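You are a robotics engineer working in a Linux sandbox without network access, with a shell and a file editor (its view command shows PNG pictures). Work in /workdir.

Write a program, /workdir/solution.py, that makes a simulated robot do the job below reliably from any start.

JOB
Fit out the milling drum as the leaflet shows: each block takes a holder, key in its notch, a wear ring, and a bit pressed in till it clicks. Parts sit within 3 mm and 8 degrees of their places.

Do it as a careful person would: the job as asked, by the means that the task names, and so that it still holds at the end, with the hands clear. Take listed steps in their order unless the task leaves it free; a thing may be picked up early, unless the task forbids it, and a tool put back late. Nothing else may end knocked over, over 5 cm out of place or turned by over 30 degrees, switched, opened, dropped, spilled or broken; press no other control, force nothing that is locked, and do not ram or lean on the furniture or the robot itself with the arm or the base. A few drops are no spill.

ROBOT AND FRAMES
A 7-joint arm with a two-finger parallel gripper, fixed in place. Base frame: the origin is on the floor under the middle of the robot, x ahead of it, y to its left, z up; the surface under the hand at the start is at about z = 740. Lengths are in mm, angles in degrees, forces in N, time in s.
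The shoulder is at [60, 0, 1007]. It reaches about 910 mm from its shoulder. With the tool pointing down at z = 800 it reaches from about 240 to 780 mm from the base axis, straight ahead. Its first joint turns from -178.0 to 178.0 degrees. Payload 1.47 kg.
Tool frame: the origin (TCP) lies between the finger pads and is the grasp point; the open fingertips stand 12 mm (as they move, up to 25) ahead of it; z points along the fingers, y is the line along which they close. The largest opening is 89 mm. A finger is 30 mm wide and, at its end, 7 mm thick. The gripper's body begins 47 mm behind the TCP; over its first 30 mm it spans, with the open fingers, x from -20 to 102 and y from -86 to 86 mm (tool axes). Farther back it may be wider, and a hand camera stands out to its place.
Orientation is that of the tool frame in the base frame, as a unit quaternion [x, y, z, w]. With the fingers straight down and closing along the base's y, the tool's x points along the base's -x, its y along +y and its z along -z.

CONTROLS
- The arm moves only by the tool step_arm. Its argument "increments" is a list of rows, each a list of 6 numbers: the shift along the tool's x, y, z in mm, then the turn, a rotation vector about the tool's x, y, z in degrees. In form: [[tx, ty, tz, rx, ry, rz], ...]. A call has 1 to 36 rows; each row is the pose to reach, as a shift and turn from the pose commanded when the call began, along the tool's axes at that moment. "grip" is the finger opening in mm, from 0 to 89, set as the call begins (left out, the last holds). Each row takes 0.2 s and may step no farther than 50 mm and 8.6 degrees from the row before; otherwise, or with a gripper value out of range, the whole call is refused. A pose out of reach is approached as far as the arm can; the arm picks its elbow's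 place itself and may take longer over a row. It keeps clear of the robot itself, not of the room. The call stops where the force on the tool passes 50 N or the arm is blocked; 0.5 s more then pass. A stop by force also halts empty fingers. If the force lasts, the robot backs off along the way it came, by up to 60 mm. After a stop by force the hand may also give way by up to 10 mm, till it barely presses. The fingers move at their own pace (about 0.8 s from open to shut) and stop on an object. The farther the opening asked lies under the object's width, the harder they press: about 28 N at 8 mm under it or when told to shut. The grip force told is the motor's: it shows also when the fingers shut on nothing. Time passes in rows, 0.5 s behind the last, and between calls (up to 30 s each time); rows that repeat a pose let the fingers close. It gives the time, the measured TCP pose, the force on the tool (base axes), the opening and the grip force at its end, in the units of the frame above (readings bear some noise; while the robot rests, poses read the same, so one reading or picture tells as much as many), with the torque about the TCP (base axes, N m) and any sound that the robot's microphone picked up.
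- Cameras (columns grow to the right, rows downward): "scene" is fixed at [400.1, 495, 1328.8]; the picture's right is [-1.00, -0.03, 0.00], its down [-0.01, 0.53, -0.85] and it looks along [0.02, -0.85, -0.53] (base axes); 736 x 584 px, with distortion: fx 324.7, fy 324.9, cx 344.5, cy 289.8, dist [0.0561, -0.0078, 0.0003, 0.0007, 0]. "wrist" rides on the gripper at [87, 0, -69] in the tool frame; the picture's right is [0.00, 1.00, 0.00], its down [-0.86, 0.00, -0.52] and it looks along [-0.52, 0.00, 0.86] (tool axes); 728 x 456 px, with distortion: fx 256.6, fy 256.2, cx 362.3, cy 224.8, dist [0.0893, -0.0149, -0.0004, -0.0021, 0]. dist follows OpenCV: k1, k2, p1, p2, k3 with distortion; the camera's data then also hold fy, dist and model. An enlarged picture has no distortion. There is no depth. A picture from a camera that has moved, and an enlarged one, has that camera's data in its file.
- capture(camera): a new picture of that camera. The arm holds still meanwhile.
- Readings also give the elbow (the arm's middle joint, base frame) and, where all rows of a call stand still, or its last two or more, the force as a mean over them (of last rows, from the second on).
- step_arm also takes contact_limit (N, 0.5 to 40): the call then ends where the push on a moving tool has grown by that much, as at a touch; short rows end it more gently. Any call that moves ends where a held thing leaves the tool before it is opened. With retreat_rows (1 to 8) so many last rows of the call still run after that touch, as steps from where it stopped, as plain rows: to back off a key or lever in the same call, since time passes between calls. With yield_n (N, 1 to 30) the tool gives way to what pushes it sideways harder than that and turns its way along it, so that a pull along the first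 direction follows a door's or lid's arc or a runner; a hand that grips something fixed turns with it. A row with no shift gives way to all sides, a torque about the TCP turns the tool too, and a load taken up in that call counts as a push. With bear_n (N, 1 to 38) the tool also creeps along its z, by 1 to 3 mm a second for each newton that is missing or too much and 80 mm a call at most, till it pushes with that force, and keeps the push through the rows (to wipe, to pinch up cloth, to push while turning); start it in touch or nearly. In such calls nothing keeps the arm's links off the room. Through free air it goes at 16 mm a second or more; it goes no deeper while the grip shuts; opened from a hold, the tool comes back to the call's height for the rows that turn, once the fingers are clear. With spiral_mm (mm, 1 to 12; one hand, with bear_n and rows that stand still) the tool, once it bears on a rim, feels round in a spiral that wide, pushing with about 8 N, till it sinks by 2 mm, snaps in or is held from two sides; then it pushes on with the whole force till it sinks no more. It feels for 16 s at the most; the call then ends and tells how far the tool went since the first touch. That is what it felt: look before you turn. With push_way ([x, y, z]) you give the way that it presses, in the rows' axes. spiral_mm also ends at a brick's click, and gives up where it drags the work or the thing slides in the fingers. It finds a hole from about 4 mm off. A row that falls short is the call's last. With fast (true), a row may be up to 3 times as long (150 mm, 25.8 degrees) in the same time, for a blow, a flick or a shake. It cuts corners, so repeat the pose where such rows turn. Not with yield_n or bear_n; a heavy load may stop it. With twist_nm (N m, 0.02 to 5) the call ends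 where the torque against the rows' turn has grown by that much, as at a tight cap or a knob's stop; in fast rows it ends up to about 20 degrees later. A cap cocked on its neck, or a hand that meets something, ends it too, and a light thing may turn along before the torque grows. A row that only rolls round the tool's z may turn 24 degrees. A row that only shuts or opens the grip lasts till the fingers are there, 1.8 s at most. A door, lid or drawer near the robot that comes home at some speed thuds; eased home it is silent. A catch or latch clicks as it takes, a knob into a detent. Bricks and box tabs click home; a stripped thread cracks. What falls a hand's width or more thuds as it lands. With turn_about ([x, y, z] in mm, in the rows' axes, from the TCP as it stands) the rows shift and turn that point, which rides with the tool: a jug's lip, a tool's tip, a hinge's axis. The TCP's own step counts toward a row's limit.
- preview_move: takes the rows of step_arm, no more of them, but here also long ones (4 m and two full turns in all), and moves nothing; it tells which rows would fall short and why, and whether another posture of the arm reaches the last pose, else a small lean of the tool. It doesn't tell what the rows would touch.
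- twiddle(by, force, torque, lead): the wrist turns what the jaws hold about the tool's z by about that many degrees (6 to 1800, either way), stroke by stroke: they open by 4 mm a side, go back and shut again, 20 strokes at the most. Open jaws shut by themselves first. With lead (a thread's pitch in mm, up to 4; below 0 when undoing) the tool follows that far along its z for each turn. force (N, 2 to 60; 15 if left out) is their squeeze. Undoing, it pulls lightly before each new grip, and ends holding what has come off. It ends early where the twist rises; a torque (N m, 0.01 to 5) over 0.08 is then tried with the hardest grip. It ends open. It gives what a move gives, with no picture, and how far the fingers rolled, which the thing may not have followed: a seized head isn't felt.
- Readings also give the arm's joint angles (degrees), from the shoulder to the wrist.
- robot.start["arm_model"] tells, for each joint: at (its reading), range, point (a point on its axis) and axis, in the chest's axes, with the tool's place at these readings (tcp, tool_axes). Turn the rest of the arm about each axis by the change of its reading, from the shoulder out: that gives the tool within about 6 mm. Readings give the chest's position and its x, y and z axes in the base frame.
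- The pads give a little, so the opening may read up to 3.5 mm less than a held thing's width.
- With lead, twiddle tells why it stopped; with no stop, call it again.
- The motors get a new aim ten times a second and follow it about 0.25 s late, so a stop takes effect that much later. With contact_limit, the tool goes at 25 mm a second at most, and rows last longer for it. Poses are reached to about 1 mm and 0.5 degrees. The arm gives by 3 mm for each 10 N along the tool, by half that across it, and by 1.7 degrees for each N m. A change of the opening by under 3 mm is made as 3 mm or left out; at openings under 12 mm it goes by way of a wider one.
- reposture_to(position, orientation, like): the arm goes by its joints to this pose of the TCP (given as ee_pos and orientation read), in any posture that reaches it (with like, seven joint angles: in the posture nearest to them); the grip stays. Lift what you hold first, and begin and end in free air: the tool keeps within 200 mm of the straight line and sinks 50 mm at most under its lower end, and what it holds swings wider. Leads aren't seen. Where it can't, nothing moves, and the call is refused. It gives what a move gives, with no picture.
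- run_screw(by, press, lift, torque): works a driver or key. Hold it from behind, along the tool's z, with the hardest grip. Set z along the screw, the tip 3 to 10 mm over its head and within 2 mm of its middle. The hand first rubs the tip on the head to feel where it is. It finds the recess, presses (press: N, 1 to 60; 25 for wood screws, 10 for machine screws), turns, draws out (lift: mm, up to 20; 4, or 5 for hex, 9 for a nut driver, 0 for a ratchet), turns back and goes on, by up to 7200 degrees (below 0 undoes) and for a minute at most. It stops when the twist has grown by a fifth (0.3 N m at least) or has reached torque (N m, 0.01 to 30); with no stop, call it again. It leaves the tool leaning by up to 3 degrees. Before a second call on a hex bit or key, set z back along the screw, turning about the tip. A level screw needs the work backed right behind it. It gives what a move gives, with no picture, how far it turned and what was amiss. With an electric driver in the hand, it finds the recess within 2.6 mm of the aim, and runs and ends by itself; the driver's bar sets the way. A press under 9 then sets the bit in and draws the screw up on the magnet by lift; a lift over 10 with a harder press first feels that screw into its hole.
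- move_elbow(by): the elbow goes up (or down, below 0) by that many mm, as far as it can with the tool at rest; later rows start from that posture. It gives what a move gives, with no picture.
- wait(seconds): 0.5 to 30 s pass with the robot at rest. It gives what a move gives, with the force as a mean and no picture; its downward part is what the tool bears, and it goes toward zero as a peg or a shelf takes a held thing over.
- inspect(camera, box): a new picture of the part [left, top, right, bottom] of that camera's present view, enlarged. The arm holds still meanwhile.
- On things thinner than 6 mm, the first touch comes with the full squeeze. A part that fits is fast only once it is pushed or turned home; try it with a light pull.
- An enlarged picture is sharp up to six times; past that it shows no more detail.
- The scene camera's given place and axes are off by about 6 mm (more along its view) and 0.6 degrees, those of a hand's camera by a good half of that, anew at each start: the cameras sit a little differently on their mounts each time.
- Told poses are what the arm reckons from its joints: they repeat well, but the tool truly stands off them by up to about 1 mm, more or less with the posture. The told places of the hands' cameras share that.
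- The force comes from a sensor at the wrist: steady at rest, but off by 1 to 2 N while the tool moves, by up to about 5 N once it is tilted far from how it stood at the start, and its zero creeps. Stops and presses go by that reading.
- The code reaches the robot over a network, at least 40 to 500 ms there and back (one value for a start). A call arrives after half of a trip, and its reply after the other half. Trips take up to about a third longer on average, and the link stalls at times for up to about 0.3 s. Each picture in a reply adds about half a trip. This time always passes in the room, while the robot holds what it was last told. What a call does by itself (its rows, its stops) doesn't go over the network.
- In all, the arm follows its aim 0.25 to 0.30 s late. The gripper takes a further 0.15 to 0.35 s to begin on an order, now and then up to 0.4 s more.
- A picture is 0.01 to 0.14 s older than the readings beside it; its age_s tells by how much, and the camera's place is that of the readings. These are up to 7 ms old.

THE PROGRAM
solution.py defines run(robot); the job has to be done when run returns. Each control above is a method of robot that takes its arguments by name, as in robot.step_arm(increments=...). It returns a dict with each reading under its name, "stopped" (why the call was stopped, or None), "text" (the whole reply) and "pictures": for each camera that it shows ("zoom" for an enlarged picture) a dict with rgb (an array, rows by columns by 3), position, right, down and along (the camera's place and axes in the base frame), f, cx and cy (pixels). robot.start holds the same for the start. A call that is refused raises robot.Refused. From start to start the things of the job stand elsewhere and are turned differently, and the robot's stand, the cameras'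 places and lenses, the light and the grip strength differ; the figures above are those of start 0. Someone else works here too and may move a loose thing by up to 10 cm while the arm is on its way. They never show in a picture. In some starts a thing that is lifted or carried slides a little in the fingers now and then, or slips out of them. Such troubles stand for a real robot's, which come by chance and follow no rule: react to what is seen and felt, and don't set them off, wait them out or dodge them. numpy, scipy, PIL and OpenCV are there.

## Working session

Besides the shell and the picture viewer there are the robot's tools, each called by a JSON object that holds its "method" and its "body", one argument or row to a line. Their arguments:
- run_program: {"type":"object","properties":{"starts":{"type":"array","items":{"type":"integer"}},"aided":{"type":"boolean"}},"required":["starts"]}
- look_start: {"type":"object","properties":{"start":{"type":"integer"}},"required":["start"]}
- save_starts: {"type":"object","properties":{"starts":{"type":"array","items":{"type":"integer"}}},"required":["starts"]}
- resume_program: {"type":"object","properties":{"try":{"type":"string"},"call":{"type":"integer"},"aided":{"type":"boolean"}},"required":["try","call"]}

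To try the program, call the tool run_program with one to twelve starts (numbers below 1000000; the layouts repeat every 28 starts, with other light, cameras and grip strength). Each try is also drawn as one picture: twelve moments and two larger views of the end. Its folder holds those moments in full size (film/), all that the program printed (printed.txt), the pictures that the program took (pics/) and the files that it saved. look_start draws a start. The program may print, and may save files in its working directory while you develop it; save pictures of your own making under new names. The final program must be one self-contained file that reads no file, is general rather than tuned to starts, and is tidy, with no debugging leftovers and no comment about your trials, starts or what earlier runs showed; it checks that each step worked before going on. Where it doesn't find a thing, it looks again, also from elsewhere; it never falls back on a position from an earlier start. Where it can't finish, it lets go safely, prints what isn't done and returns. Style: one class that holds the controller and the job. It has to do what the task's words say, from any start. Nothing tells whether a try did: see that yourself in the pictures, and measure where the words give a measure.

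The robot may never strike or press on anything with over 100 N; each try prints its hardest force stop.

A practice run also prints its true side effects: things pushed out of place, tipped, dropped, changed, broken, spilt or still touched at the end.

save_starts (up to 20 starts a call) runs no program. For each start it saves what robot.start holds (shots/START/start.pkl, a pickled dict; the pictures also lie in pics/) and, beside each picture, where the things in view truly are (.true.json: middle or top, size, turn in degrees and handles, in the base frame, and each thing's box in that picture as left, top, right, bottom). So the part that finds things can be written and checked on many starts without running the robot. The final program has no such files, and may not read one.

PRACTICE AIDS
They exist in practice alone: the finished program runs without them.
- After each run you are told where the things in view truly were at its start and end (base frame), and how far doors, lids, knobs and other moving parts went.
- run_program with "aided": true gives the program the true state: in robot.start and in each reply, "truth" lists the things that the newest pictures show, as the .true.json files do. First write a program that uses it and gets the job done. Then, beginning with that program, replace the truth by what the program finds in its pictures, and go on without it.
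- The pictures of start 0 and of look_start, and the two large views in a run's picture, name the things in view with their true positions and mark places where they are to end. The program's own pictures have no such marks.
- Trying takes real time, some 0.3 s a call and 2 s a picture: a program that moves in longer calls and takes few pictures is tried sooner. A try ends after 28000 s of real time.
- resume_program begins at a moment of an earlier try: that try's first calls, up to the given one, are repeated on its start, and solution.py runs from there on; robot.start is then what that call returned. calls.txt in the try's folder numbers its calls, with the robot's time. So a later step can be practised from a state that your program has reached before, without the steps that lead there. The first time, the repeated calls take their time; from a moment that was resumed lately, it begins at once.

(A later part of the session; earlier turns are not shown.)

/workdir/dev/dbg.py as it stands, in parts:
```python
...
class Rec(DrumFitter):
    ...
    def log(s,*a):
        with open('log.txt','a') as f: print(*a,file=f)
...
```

View /workdir/view/a.png

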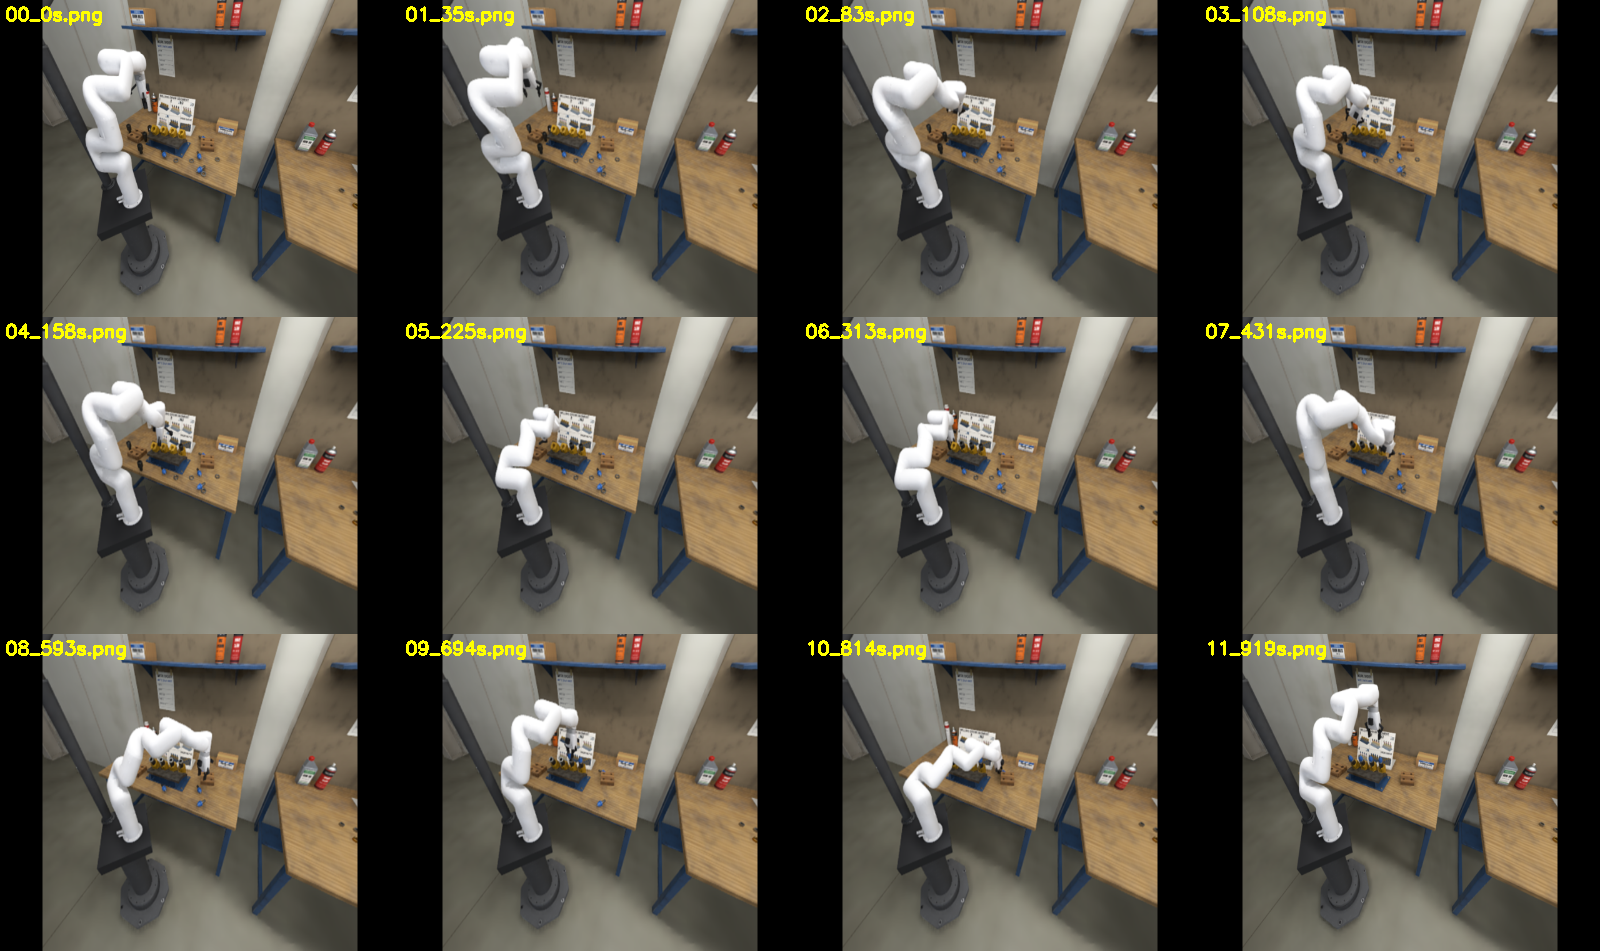

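```bash
cd /workdir; cat dev/dbg.py; cat runs/046_start159/printed.txt | head -3; grep -n "leaflet" solution.py
```

```text
import sys, pickle, time, os, copy
sys.path.insert(0,'/workdir/dev')
from core import *
np.set_printoptions(suppress=True,precision=2,linewidth=170)
class Count:
    def __init__(s,r,n=0): s.r=r; s.start=r.start; s.Refused=r.Refused; s.n=n
    def __getattr__(s,k):
        f=getattr(s.r,k)
        def g(**a):
            s.n+=1; return f(**a)
        return g
def fmt(x):
    if isinstance(x,np.ndarray) and x.shape==(4,4): return f'{x[:3,3].round(1)}{turn_of(x).round(1)}'
    if isinstance(x,(float,np.floating)): return f'{x:.2f}'
    if isinstance(x,SimpleNamespace):
        d=-x.grip[2,:3]; t=x.thing
        return f"{x.act} {t.kind} at {t.pose[:3,3].round()} tilt {angle(t.pose[:3,2],Z):.0f} cost {x.cost:.1f} pitch {np.degrees(np.arctan2(d[0],d[2])):.0f} "+(f"w{x.width:.0f} goal {x.goal[:3,3].round()} {x.goal[2,2]:.1f}" if x.act not in('shove','roll','tow') else f"{(x.way*x.length).round()}")
    return str(x)[:60]
class Rec(DrumFitter):
    nview=0; quiet=('try',)
    def __init__(s,robot,state=None):
        if state is None: super().__init__(Count(robot))
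        else:
            s.__dict__.update(pickle.load(open(state,'rb'))); s.robot=Count(robot,s.calls); s.read(robot.start)
    def checkpoint(s,tag=''):
        s.calls=s.robot.n; d={k:v for k,v in s.__dict__.items() if k not in('robot','reply')}
        s.log(f'== state {s.calls} {tag} t={s.reply["t"]:.0f}')
    def note(s,*a):
        s.log(f'[{s.robot.n} v{s.nview}]',*map(fmt,a))
    def log(s,*a):
        with open('log.txt','a') as f: print(*a,file=f)
    def recover(s,t):
        s.log(f'[{s.robot.n} v{s.nview}] !!!',t,apply(inverse(s.drum),s.tool[:3,3]).round()); super().recover(t)
    def read(s,r):
        if r.get('heard') and hasattr(s,'drum'): s.log(f'[{s.robot.n}] heard',r['heard'])
        if r.get('stopped') and 'as much as was asked' not in r['stopped']: s.log(f'[{s.robot.n}] STOP',r['stopped'][:110])
        return super().read(r)
    def show(s,v,P):
        im=getattr(v,'drawn',None)
        if im is None: im=v.drawn=v.rgb.copy()
        for u in s.pixels(v.camera,v.lens,P[:,:3]):
            if abs(u).max()<2000: cv2.circle(im,(int(u[0]*16),int(u[1]*16)),16,(255,0,255),-1,cv2.LINE_AA,4)
        cv2.imwrite(f'show{v.n:03d}.png',im[...,::-1])
    def view(s,picture,on_hand=True):
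        v=super().view(picture,on_hand)
        s.nview+=1; v.n=s.nview
        ok,buf=cv2.imencode('.png',picture['rgb'])
        pickle.dump(dict(pic={k:x for k,x in picture.items() if k!='rgb'},png=buf,tool=s.tool,opening=s.opening,mount=s.mount,drum=s.drum,on_hand=on_hand,
            things=[SimpleNamespace(**{k:x for k,x in vars(t).items() if k!='views'}) for t in s.things],held=[t is s.held for t in s.things]),open(f'v{s.nview:03d}.pkl','wb'))
        return v
    def take_stock(s):
        if s.drum is None: super().take_stock()
    def route(s,goal,like,floor):
        way=super().route(goal,like,floor)
        if way is None: pickle.dump((goal,like,floor,{k:v for k,v in s.__dict__.items() if k not in('robot','reply')}),open(f'noway{s.robot.n:03d}.pkl','wb'))
        return way
def resumed(robot,run,k):
    d=pickle.load(open(f'/workdir/runs/{run}/v{k:03d}.pkl','rb')); n=int(run.split('start')[1])
    first=pickle.load(open(f'/workdir/shots/{n if os.path.exists(f"/workdir/shots/{n}") else n%28}/start.pkl','rb'))
    now=robot.start
    class R:
        start=dict(first,**{a:b for a,b in now.items() if a!='pictures'}); Refused=robot.Refused
        def __getattr__(s,k): return getattr(robot,k)
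    J=Rec(R()); J.mount=d['mount']; J.drum=d['drum']; J.bench=J.drum[2,3]; J.things=d['things']
    J.held=next((t for t,h in zip(J.things,d['held']) if h),None)
    return J
class Drop(Rec):
    """recovery test: opens the fingers part of the way through some carries"""
    armed=False; left=5
    def take(s,plan):
        if not hasattr(s,'rng'): s.rng=np.random.default_rng(int(abs(s.drum[:3,3].sum())*1000))
        super().take(plan); s.armed=s.left>0 and s.rng.random()<0.33
    def swing(s,joints):
        if s.held is None or not s.armed: return super().swing(joints)
        s.armed=False; s.left-=1
        path=s.forward(np.linspace(s.joints,joints,13)[1:])[0]; k=s.rng.integers(0,7)
        if k: s.follow(path[:k])
        thing,s.held=s.held,None
        s.follow(path[k:k+4],grip=float(min(89,s.opening+8)))
        thing.pose=s.tool@thing.in_hand
        raise Lost(f'the {thing.kind} slipped out (test)',thing)
Setback: the holder isn't where it was.
Setback: the ring slipped out of the fingers.
Setback: the ring slipped out of the fingers.
245:SHAPES['leaflet'] = [solid(np.array([p + Y * y for y in (-210, 210) for p in (
251:EDGES['leaflet'] = np.vstack([line(-210 * Y, 210 * Y, 40)] + [
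1128:    def find_leaflet(self, views):
1129:        """Finds the leaflet by its white lower edge, on the bench behind the drum's middle."""
1148:            self.add('leaflet', self.fit(best[1], self.model('leaflet', best[1][:3, 3]), views,
1377:        if not self.loose('leaflet'):
1378:            self.find_leaflet(views)
2237:            self.forget(*self.loose('leaflet', *STANDS))
2310:        """The kind of part and the block that are next in the leaflet's order, if any is left."""
```

```bash
cd /workdir; cat >> dev/dbg.py <<'E'
class Watch(Rec):
    """aided: logs true moves of things that are not parts"""
    def read(s,r):
        seen=s.__dict__.setdefault('seen',{})
        truth=r.get('truth') or []
        if isinstance(truth,dict): truth=[t for v in truth.values() for t in (v if isinstance(v,list) else [v])]
        for t in truth:
            if not isinstance(t,dict): continue
            n=t.get('name',''); p=np.array(t.get('middle',[0,0,0]),float)
            if n in('leaflet','bit block','holder block'):
                if n not in seen or norm(seen[n][0]-p)>0.6: s.log(f'[{s.robot.n}] TRUE',n,p,'last seen at call',seen.get(n,(0,0))[1])
                else: p=seen[n][0]
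                seen[n]=p,s.robot.n
        return super().read(r)
E
printf "import sys; sys.path.insert(0,'/workdir/dev')\nfrom dbg import *\ndef run(robot):\n    Watch(robot).work()\n" > solution.py; ls shots/912 shots/912/pics; head -c 900 shots/912/pics/*scene.true.json
```

```text
shots/912:
pics
start.pkl

shots/912/pics:
000_scene.json
000_scene.png
000_scene.true.json
000_wrist.json
000_wrist.png
000_wrist.true.json
{"time_s": 0.0, "things": [{"name": "bit holder", "centre": [210.0, 544.0, 781.0], "size": [44.0, 49.0, 83.0], "yaw": -135.0, "tilt": 0, "foot_top_z": [740.0, 823.0], "box": [361, 325, 383, 351]}, {"name": "wear ring", "centre": [557.0, 139.0, 745.0], "size": [44.0, 44.0, 10.0], "yaw": -123.0, "tilt": 0, "foot_top_z": [740.0, 750.0], "box": [313, 167, 328, 180]}, {"name": "bit holder", "centre": [70.0, 732.0, 781.0], "size": [44.0, 49.0, 83.0], "yaw": -179.0, "tilt": 0, "foot_top_z": [740.0, 823.0], "box": [388, 447, 418, 485]}, {"name": "wear ring", "centre": [600.0, -17.0, 745.0], "size": [44.0, 44.0, 10.0], "yaw": 110.0, "tilt": 0, "foot_top_z": [740.0, 750.0], "box": [325, 129, 338, 137]}, {"name": "bit holder", "centre": [275.0, 628.0, 781.0], "size": [44.0, 49.0, 83.0], "yaw": -11.0, "tilt": 0, "foot_top_z": [740.0, 823.0], "box": [316, 350, 338, 373]}, {"name": "wear ring", "centr
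```

{"method": "run_program", "body": {
  "starts": [184,159],
  "aided": true
}}

```text
start 184: the program ran to its end; ended at 948 s after 607 calls; force stops 0; side effects: none; picture: runs/047_start184/film.png
truly, at the start (base frame, mm): bit holder middle [210.0, 544.0, 781.0], turned -135.0 degrees; wear ring middle [557.0, 139.0, 745.0], turned -123.0 degrees; bit holder middle [70.0, 732.0, 781.0], turned -179.0 degrees; wear ring middle [600.0, -17.0, 745.0], turned 110.0 degrees; bit holder middle [275.0, 628.0, 781.0], turned -11.0 degrees; wear ring middle [428.0, 191.0, 745.0], turned -144.0 degrees; bit holder middle [155.0, 395.0, 781.0], turned 128.0 degrees; wear ring middle [781.0, 68.0, 745.0], turned -5.0 degrees; cutter bit middle [342.0, 282.0, 759.0], turned -77.0 degrees; cutter bit middle [770.0, 346.0, 759.0], turned -52.0 degrees; cutter bit middle [637.0, 149.0, 759.0], turned -95.0 degrees; cutter bit middle [590.0, 20.0, 759.0], turned 103.0 degrees; holder block middle [139.0, 628.0, 758.0], turned -48.0 degrees; leaflet middle [573.0, 650.0, 873.0], turned -39.0 degrees
truly, at the end (base frame, mm): bit holder middle [464.0, 407.0, 865.0], turned -45.0 degrees; wear ring middle [454.0, 398.0, 903.0], turned 160.0 degrees; bit holder middle [299.0, 469.0, 879.0], turned -45.0 degrees; wear ring middle [369.0, 426.0, 911.0], turned 102.0 degrees; bit holder middle [545.0, 375.0, 853.0], turned -45.0 degrees; wear ring middle [539.0, 369.0, 892.0], turned 23.0 degrees; bit holder middle [381.0, 438.0, 874.0], turned -45.0 degrees; wear ring middle [284.0, 454.0, 914.0], turned 131.0 degrees; cutter bit middle [452.0, 396.0, 913.0], turned 51.0 degrees; cutter bit middle [280.0, 450.0, 922.0], turned 123.0 degrees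; cutter bit middle [537.0, 368.0, 902.0], turned -48.0 degrees; cutter bit middle [367.0, 423.0, 920.0], turned 126.0 degrees; leaflet middle [573.0, 650.0, 873.0], turned -39.0 degrees; bit block middle [771.0, 245.0, 760.0], turned -27.0 degrees
Setback: the ring slipped out of the fingers.
Setback: the ring slipped out of the fingers.
The drum is fitted out.

start 159: the program ran to its end; ended at 969 s after 563 calls; force stops 0; side effects: none; picture: runs/047_start159/film.png
truly, at the start (base frame, mm): bit holder middle [241.0, 658.0, 781.0], turned -120.0 degrees; wear ring middle [389.0, 132.0, 745.0], turned 74.0 degrees; bit holder middle [360.0, 582.0, 781.0], turned -172.0 degrees; wear ring middle [855.0, 177.0, 745.0], turned -121.0 degrees; bit holder middle [180.0, 379.0, 781.0], turned -42.0 degrees; wear ring middle [815.0, 352.0, 745.0], turned 172.0 degrees; bit holder middle [95.0, 401.0, 760.0], turned -32.0 degrees; wear ring middle [580.0, 76.0, 745.0], turned 140.0 degrees; cutter bit middle [494.0, 98.0, 759.0], turned 32.0 degrees; cutter bit middle [627.0, -27.0, 759.0], turned -36.0 degrees; cutter bit middle [424.0, 102.0, 759.0], turned 8.0 degrees; cutter bit middle [816.0, 360.0, 768.0], turned -20.0 degrees; bit block middle [654.0, 180.0, 760.0], turned -45.0 degrees
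truly, at the end (base frame, mm): bit holder middle [346.0, 403.0, 874.0], turned -44.0 degrees; wear ring middle [503.0, 333.0, 892.0], turned 135.0 degrees; bit holder middle [509.0, 340.0, 852.0], turned -44.0 degrees; wear ring middle [334.0, 391.0, 911.0], turned 11.0 degrees; bit holder middle [428.0, 372.0, 865.0], turned -45.0 degrees; wear ring middle [248.0, 418.0, 914.0], turned -26.0 degrees; bit holder middle [263.0, 433.0, 879.0], turned -46.0 degrees; wear ring middle [419.0, 362.0, 903.0], turned -158.0 degrees; cutter bit middle [331.0, 388.0, 920.0], turned -77.0 degrees; cutter bit middle [417.0, 360.0, 913.0], turned 49.0 degrees; cutter bit middle [245.0, 415.0, 922.0], turned 84.0 degrees; cutter bit middle [502.0, 332.0, 902.0], turned -102.0 degrees; leaflet middle [568.0, 689.0, 873.0], turned -36.0 degrees; bit block middle [654.0, 180.0, 760.0], turned -45.0 degrees
Setback: the bit isn't where it was.
The drum is fitted out.
```

```bash
cd /workdir; cp dev/final_b.py solution.py; python3 - <<'E'
import cv2,json,glob,numpy as np
def mont(run,sel,out,ncol=6,w=310):
    fs=sorted(glob.glob(f'/workdir/runs/{run}/pics/*_zoom.png'),key=lambda f:int(f.split('/')[-1].split('_')[0]))[sel]
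    ims=[]
    for f in fs:
        im=cv2.resize(cv2.imread(f),(w,int(w*0.626))); cv2.putText(im,f.split('/')[-1][:-9],(5,20),0,0.6,(0,255,255),2); ims.append(im)
    while len(ims)%ncol: ims.append(0*ims[0])
    cv2.imwrite(out,np.vstack([np.hstack(ims[i:i+ncol]) for i in range(0,len(ims),ncol)]))
mont('046_start184',slice(13,43),'/workdir/view/a.png')
E
```

```text
(no output)
```

View /workdir/view/a.png

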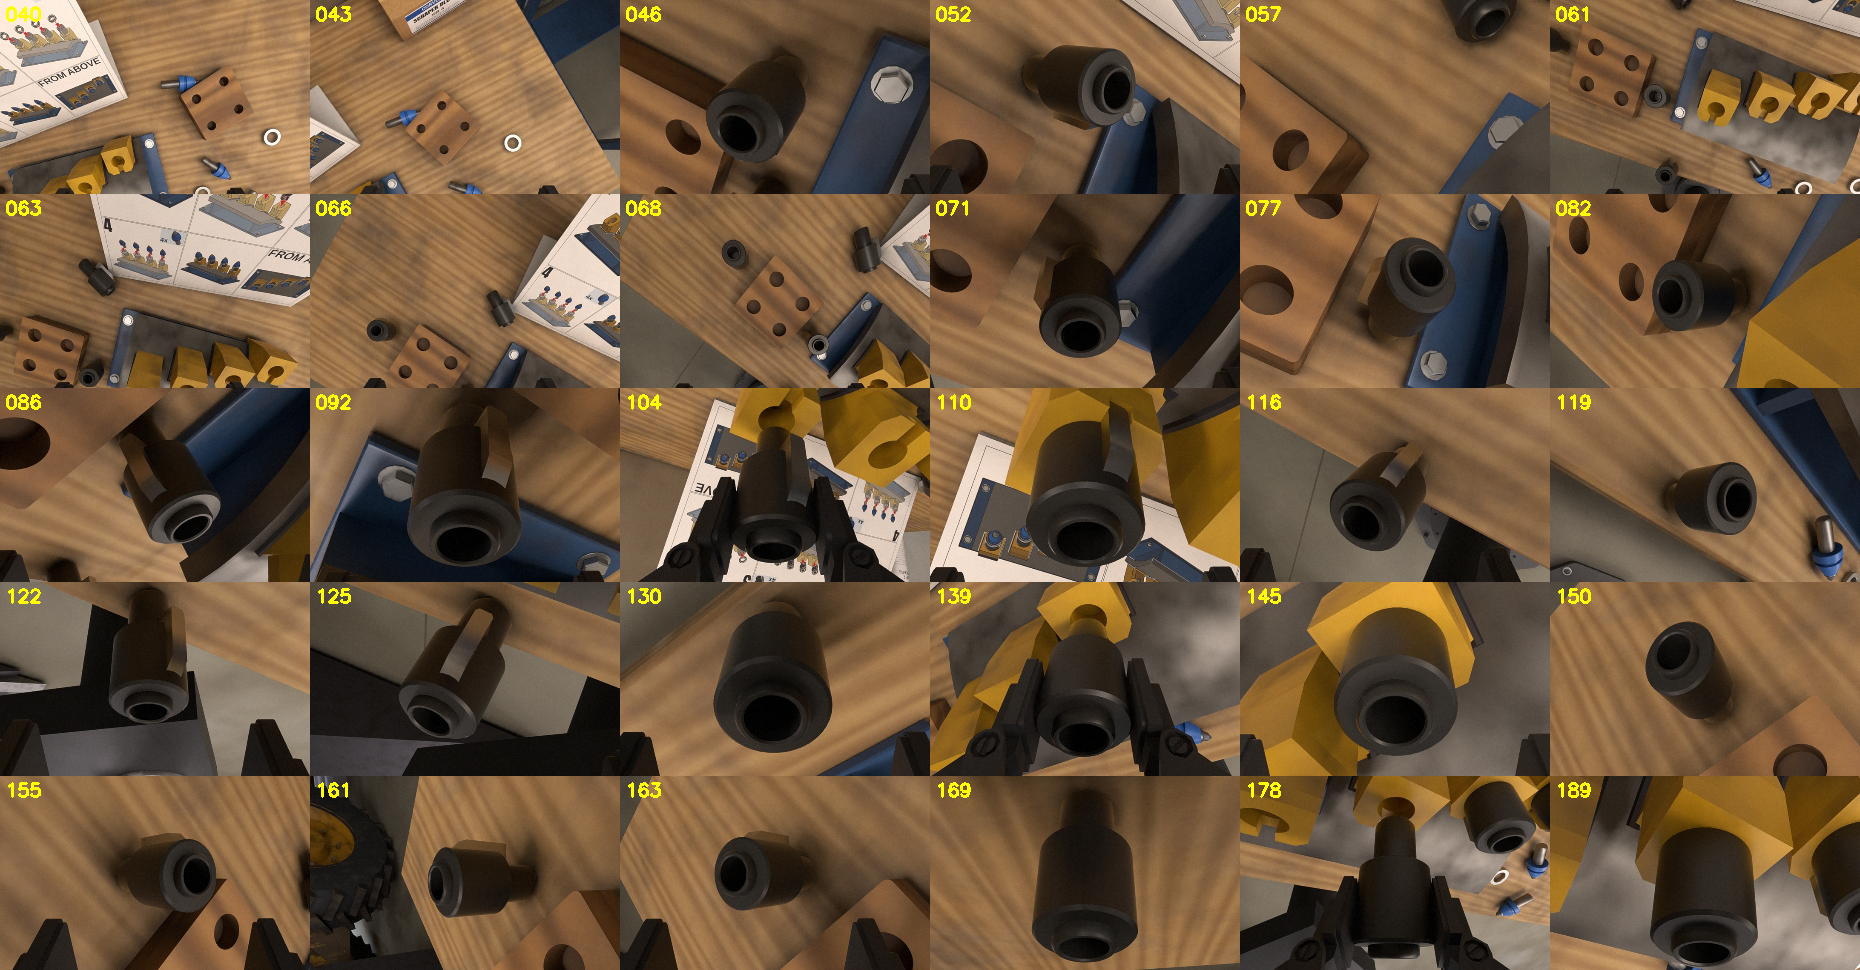

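```bash
cd /workdir; cat > dev/pm.py <<'E'
"""pm.py RUN first last [ncol w]: montage of a run's own pictures"""
import cv2,glob,sys,numpy as np
run,a,b=sys.argv[1],int(sys.argv[2]),int(sys.argv[3]); ncol,w=(int(sys.argv[4]),int(sys.argv[5])) if sys.argv[4:] else (6,310)
num=lambda f:int(f.split('/')[-1].split('_')[0])
fs=[f for f in sorted(glob.glob(f'/workdir/runs/{run}/pics/*_zoom.png'),key=num) if a<=num(f)<=b]; ims=[]
for f in fs:
    im=cv2.resize(cv2.imread(f),(w,int(w*0.626)),interpolation=cv2.INTER_AREA); cv2.putText(im,str(num(f)),(5,20),0,0.6,(0,255,255),2); ims.append(im)
while len(ims)%ncol: ims.append(0*ims[0])
cv2.imwrite('/workdir/view/a.png',np.vstack([np.hstack(ims[i:i+ncol]) for i in range(0,len(ims),ncol)])); print(len(fs))
E
ls runs/046_start159/pics/*_zoom.png | wc -l; python3 dev/pm.py 046_start159 330 720 9 210
```

```text
159
73
```

View /workdir/view/a.png

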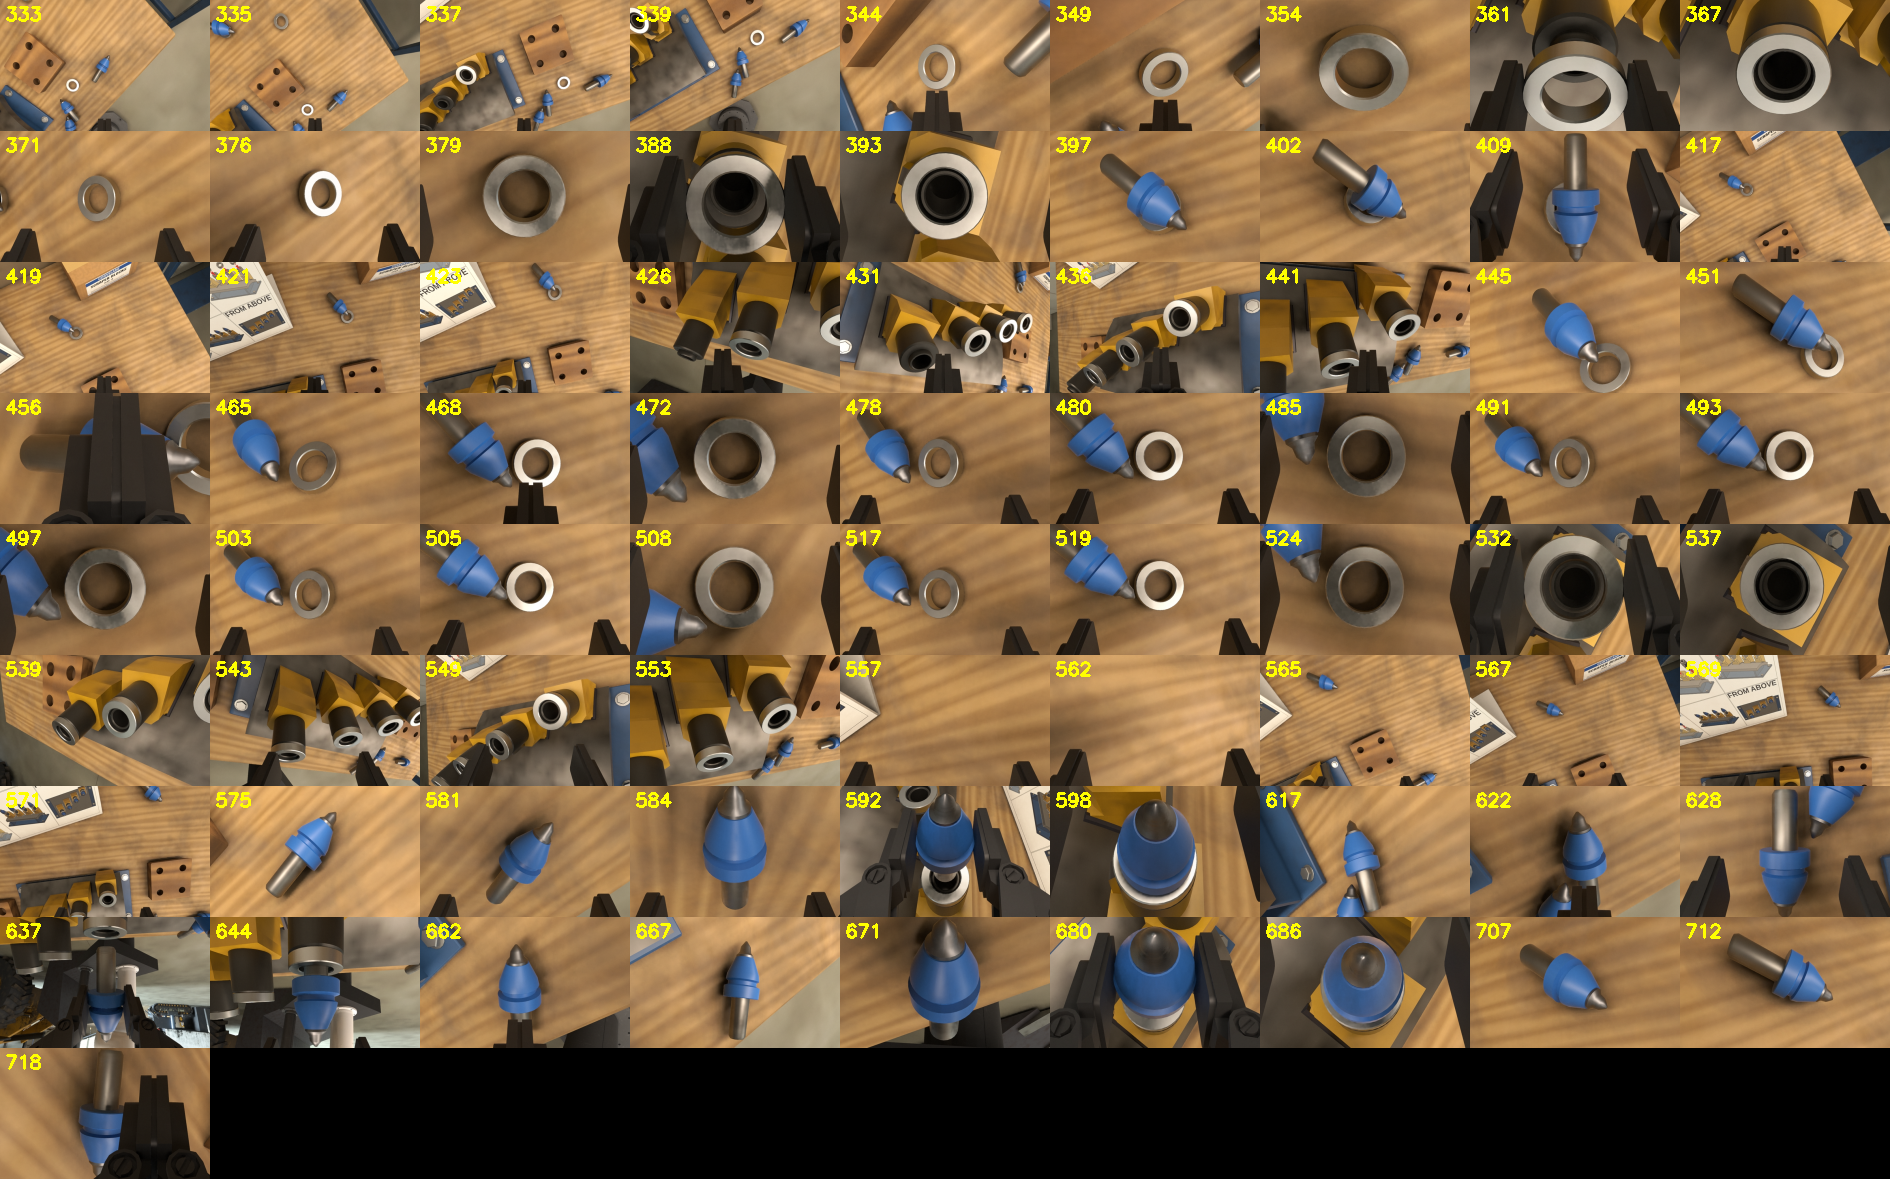

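```bash
cd /workdir; cat dev/p8_job.py
```

```text
    # ------------------------------------------------------------ the job

    def fitted(self, kind, block):
        return next((t for t in self.things if t.kind == kind and t.block == block), None)

    def done(self, kind, block):
        thing = self.fitted(kind, block)
        return thing is not None and thing.home

    def check_fitted(self, things):
        """Looks closely at these parts to learn whether they sit in their seats."""
        seats = [self.seat(thing.kind, thing.block) for thing in things]
        middles = np.array([apply(seat, Z * MIDDLE[t.kind]) for t, seat in zip(things, seats)])
        faces = [apply(self.drum @ BLOCKS[thing.block], 0 * Z) for thing in things]
        views = self.close_look(np.mean([*middles, *faces], 0), 2, 45 + 30 * len(things))
        for thing, seat, middle in zip(things, seats, middles):
            model = self.model(thing.kind, middle, thing)
            starts = [thing.pose, *seat @ on_the_way_in(thing.kind)]
            T, mark = self.best_fit(starts, model, views, (3, 2.5, 2, 1.5, 1),
                                    [0.5, 0.5, 0.1, 1, 1, 1])
            if mark < GOOD and thing.kind == 'ring':
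                T, mark = self.second_thoughts('ring', seat, model, views)
            T = inverse(self.locate_block(thing.block, views)[0]) @ T
            x, y, z = (apply(T, Z * MIDDLE[thing.kind]) - middle) @ seat[:3, :3]
            tilt = angle(T[:3, 2], seat[:3, 2])
            self.note('check', thing.kind, thing.block, mark, np.round([x, y, z], 1), tilt)
            # A holder or a ring that is all the way down is centred by its seat.
            aside = np.hypot(x, y) > (2.6 if thing.kind == 'bit' else 4)
            thing.pose, thing.home = T, z < 2.2 and tilt < 5 and not aside
            # A bare holder's top can pass for a ring that sits askew.
            if mark < (GOOD if thing.kind == 'ring' and not thing.home else SURE) or z < -3.5:
                raise Lost(f"the {thing.kind} isn't in its seat", thing)
            if not thing.home:
                # A bit has to be pressed on: pulling at it would lift its holder out.
                thing.block = thing.block if thing.kind == 'bit' else None
                thing.examined = thing.keyed
                raise Trouble(f"the {thing.kind} doesn't sit right")

    def check_drum(self):
        """Looks over the topmost fitted part of each block, two blocks at a time."""
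        for pair in ((3, 2), (1, 0)):
            stacks = [[self.fitted(kind, block) for kind in PARTS if self.fitted(kind, block)]
                      for block in pair]
            tops = [stack[-1] for stack in stacks if stack and stack[-1].home]
            if tops:
                self.check_fitted(tops)

    def look_round(self, near=None):
        """Looks for the parts that are missing: first about this spot, then all over the bench."""
        views = [] if near is None else self.survey(near)
        if views:
            self.find_things(views)
        if not views or any(self.missing(kind) for kind in PARTS):
            views += self.survey()
            self.forget(*self.loose('leaflet', *STANDS))
            for thing in self.loose(*PARTS):
                thing.examined, best = False, self.nearest_views(views, self.middle(thing))
                if self.refit(thing, best, (3, 2, 2)) < SURE:
                    self.forget(thing)
            self.find_things(views)
            self.find_seated(views)
            self.suspect_rings(views)
        self.note('found', [self.missing(kind) for kind in PARTS])

    def advance(self, kind, block):
        """Takes the next step towards this block's part of this kind."""
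        seated = self.fitted(kind, block)
        if seated:
            return self.press(seated) if kind == 'bit' else self.check_fitted([seated])
        if not self.loose(kind):
            self.look_round()
            raise Trouble(f'had to look for a {kind}')
        plan = self.choose(kind, block)
        if not plan.thing.examined:
            return self.examine(plan.thing)
        self.note('plan', plan)
        if plan.act in ('shove', 'roll'):
            return self.shove(plan)
        if plan.act == 'tow':
            return self.tow(plan)
        self.take(plan)
        return self.fit_held(plan, block) if plan.act == 'fit' else self.put_down(plan)

    def is_over_open_bench(self):
        points = apply(self.tool, self.moving_points())
        drops = np.linspace(0, points[:, 2].min() - self.bench, 8)
        return (self.inland(self.tool[:3, 3]) > 60
                and gap(points - np.outer(drops, Z)[:, None], self.obstacles()).min() > 5)

    def free_hand(self):
        """Puts the held part down in the open, by feel, however it hangs in the fingers."""
        if abs(self.opening - self.held.width) > 6 and self.is_over_open_bench():
            return self.lay_down()
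        plan = self.put_down_plan()
        if plan.cost < np.inf:
            goal = plan.goal @ plan.grip
        else:
            spots = self.free_spots(self.held)
            if not spots:
                raise Trouble('found no open place on the bench')
            goal = frame(spots[0][0] + 40 * Z, -Z, spots[0][0] - self.shoulder)
        self.travel(pose(Z * 100) @ goal, self.bench + 320, goal)
        self.lower(pose(Z * (self.bench - goal[2, 3])) @ goal)

    def lay_down(self):
        """Lowers what is still held straight down, and lets go where it comes to rest."""
        if self.held is not None:
            with suppress(Lost):
                self.lower(pose(Z * (self.bench - self.tool[2, 3])) @ self.tool)

    def recover(self, trouble):
        """Gets back to an empty hand and to known places for all things."""
        for _ in range(3):
            print(f'Setback: {trouble}.')
            try:
                if isinstance(trouble, Lost):
                    spot = self.middle(trouble.thing)
                    self.forget(trouble.thing)
                    self.look_round(spot)
                    if spot[2] > self.bench + 70:
                        self.sound_up_to = None
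                elif self.held is not None:
                    self.free_hand()
                return
            except Trouble as further:
                trouble = further
        self.lay_down()

    def next_job(self):
        """The kind of part and the block that are next in the leaflet's order, if any is left."""
        for stage, kind in enumerate(PARTS):
            blocks = [block for block in range(len(BLOCKS))
                      if self.setbacks[kind][block] < 9 and not self.done(kind, block)
                      and all(self.done(below, block) for below in PARTS[:stage])]
            if blocks:
                return kind, min(blocks, key=lambda block: self.setbacks[kind][block] // 3)
        return 'end', None

    def fit_all(self):
        """Works till the drum is done, and looks it over between stages and after a fall."""
        for _ in range(200):
            kind, block = self.next_job()
            self.checkpoint(f'{kind} {block}')
            try:
                if self.sound_up_to != kind:
                    self.check_drum()
                    self.sound_up_to = kind
                if block is None:
                    return
                self.advance(kind, block)
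            except (Trouble, self.robot.Refused) as trouble:
                if block is not None:
                    self.setbacks[kind][block] += 1
                self.recover(trouble)

    def withdraw(self):
        """Empties the hand, lifts it clear and opens it."""
        self.lay_down()
        up = self.raised(self.tool, self.bench + 340, self.joints)
        self.follow([pose(Z * 60) @ self.tool] if up is None else up[0])
        self.set_grip(89)

    def checkpoint(self, *a):
        pass

    def take_stock(self):
        """Finds the drum and all that lies about it."""
        views = self.find_drum()
        views += self.survey()
        self.adjust(views, (5, 4, 3, 2, 1.5, 1, 1))
        self.find_things(views)
        self.suspect_rings(views)
        self.note('found', [self.missing(kind) for kind in PARTS])

    def work(self):
        """Does the whole job, clears the hand away and tells what came of it."""
        try:
            self.take_stock()
            self.fit_all()
        except (Trouble, self.robot.Refused) as trouble:
            print(f'Giving up: {trouble}.')
        with suppress(Trouble, self.robot.Refused):
            self.withdraw()
        undone = [f'the {kind} of block {block + 1}' for kind in PARTS
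                  for block in range(len(BLOCKS)) if not self.done(kind, block)]
        print('Not done: ' + ', '.join(undone) + '.' if undone else 'The drum is fitted out.')
```

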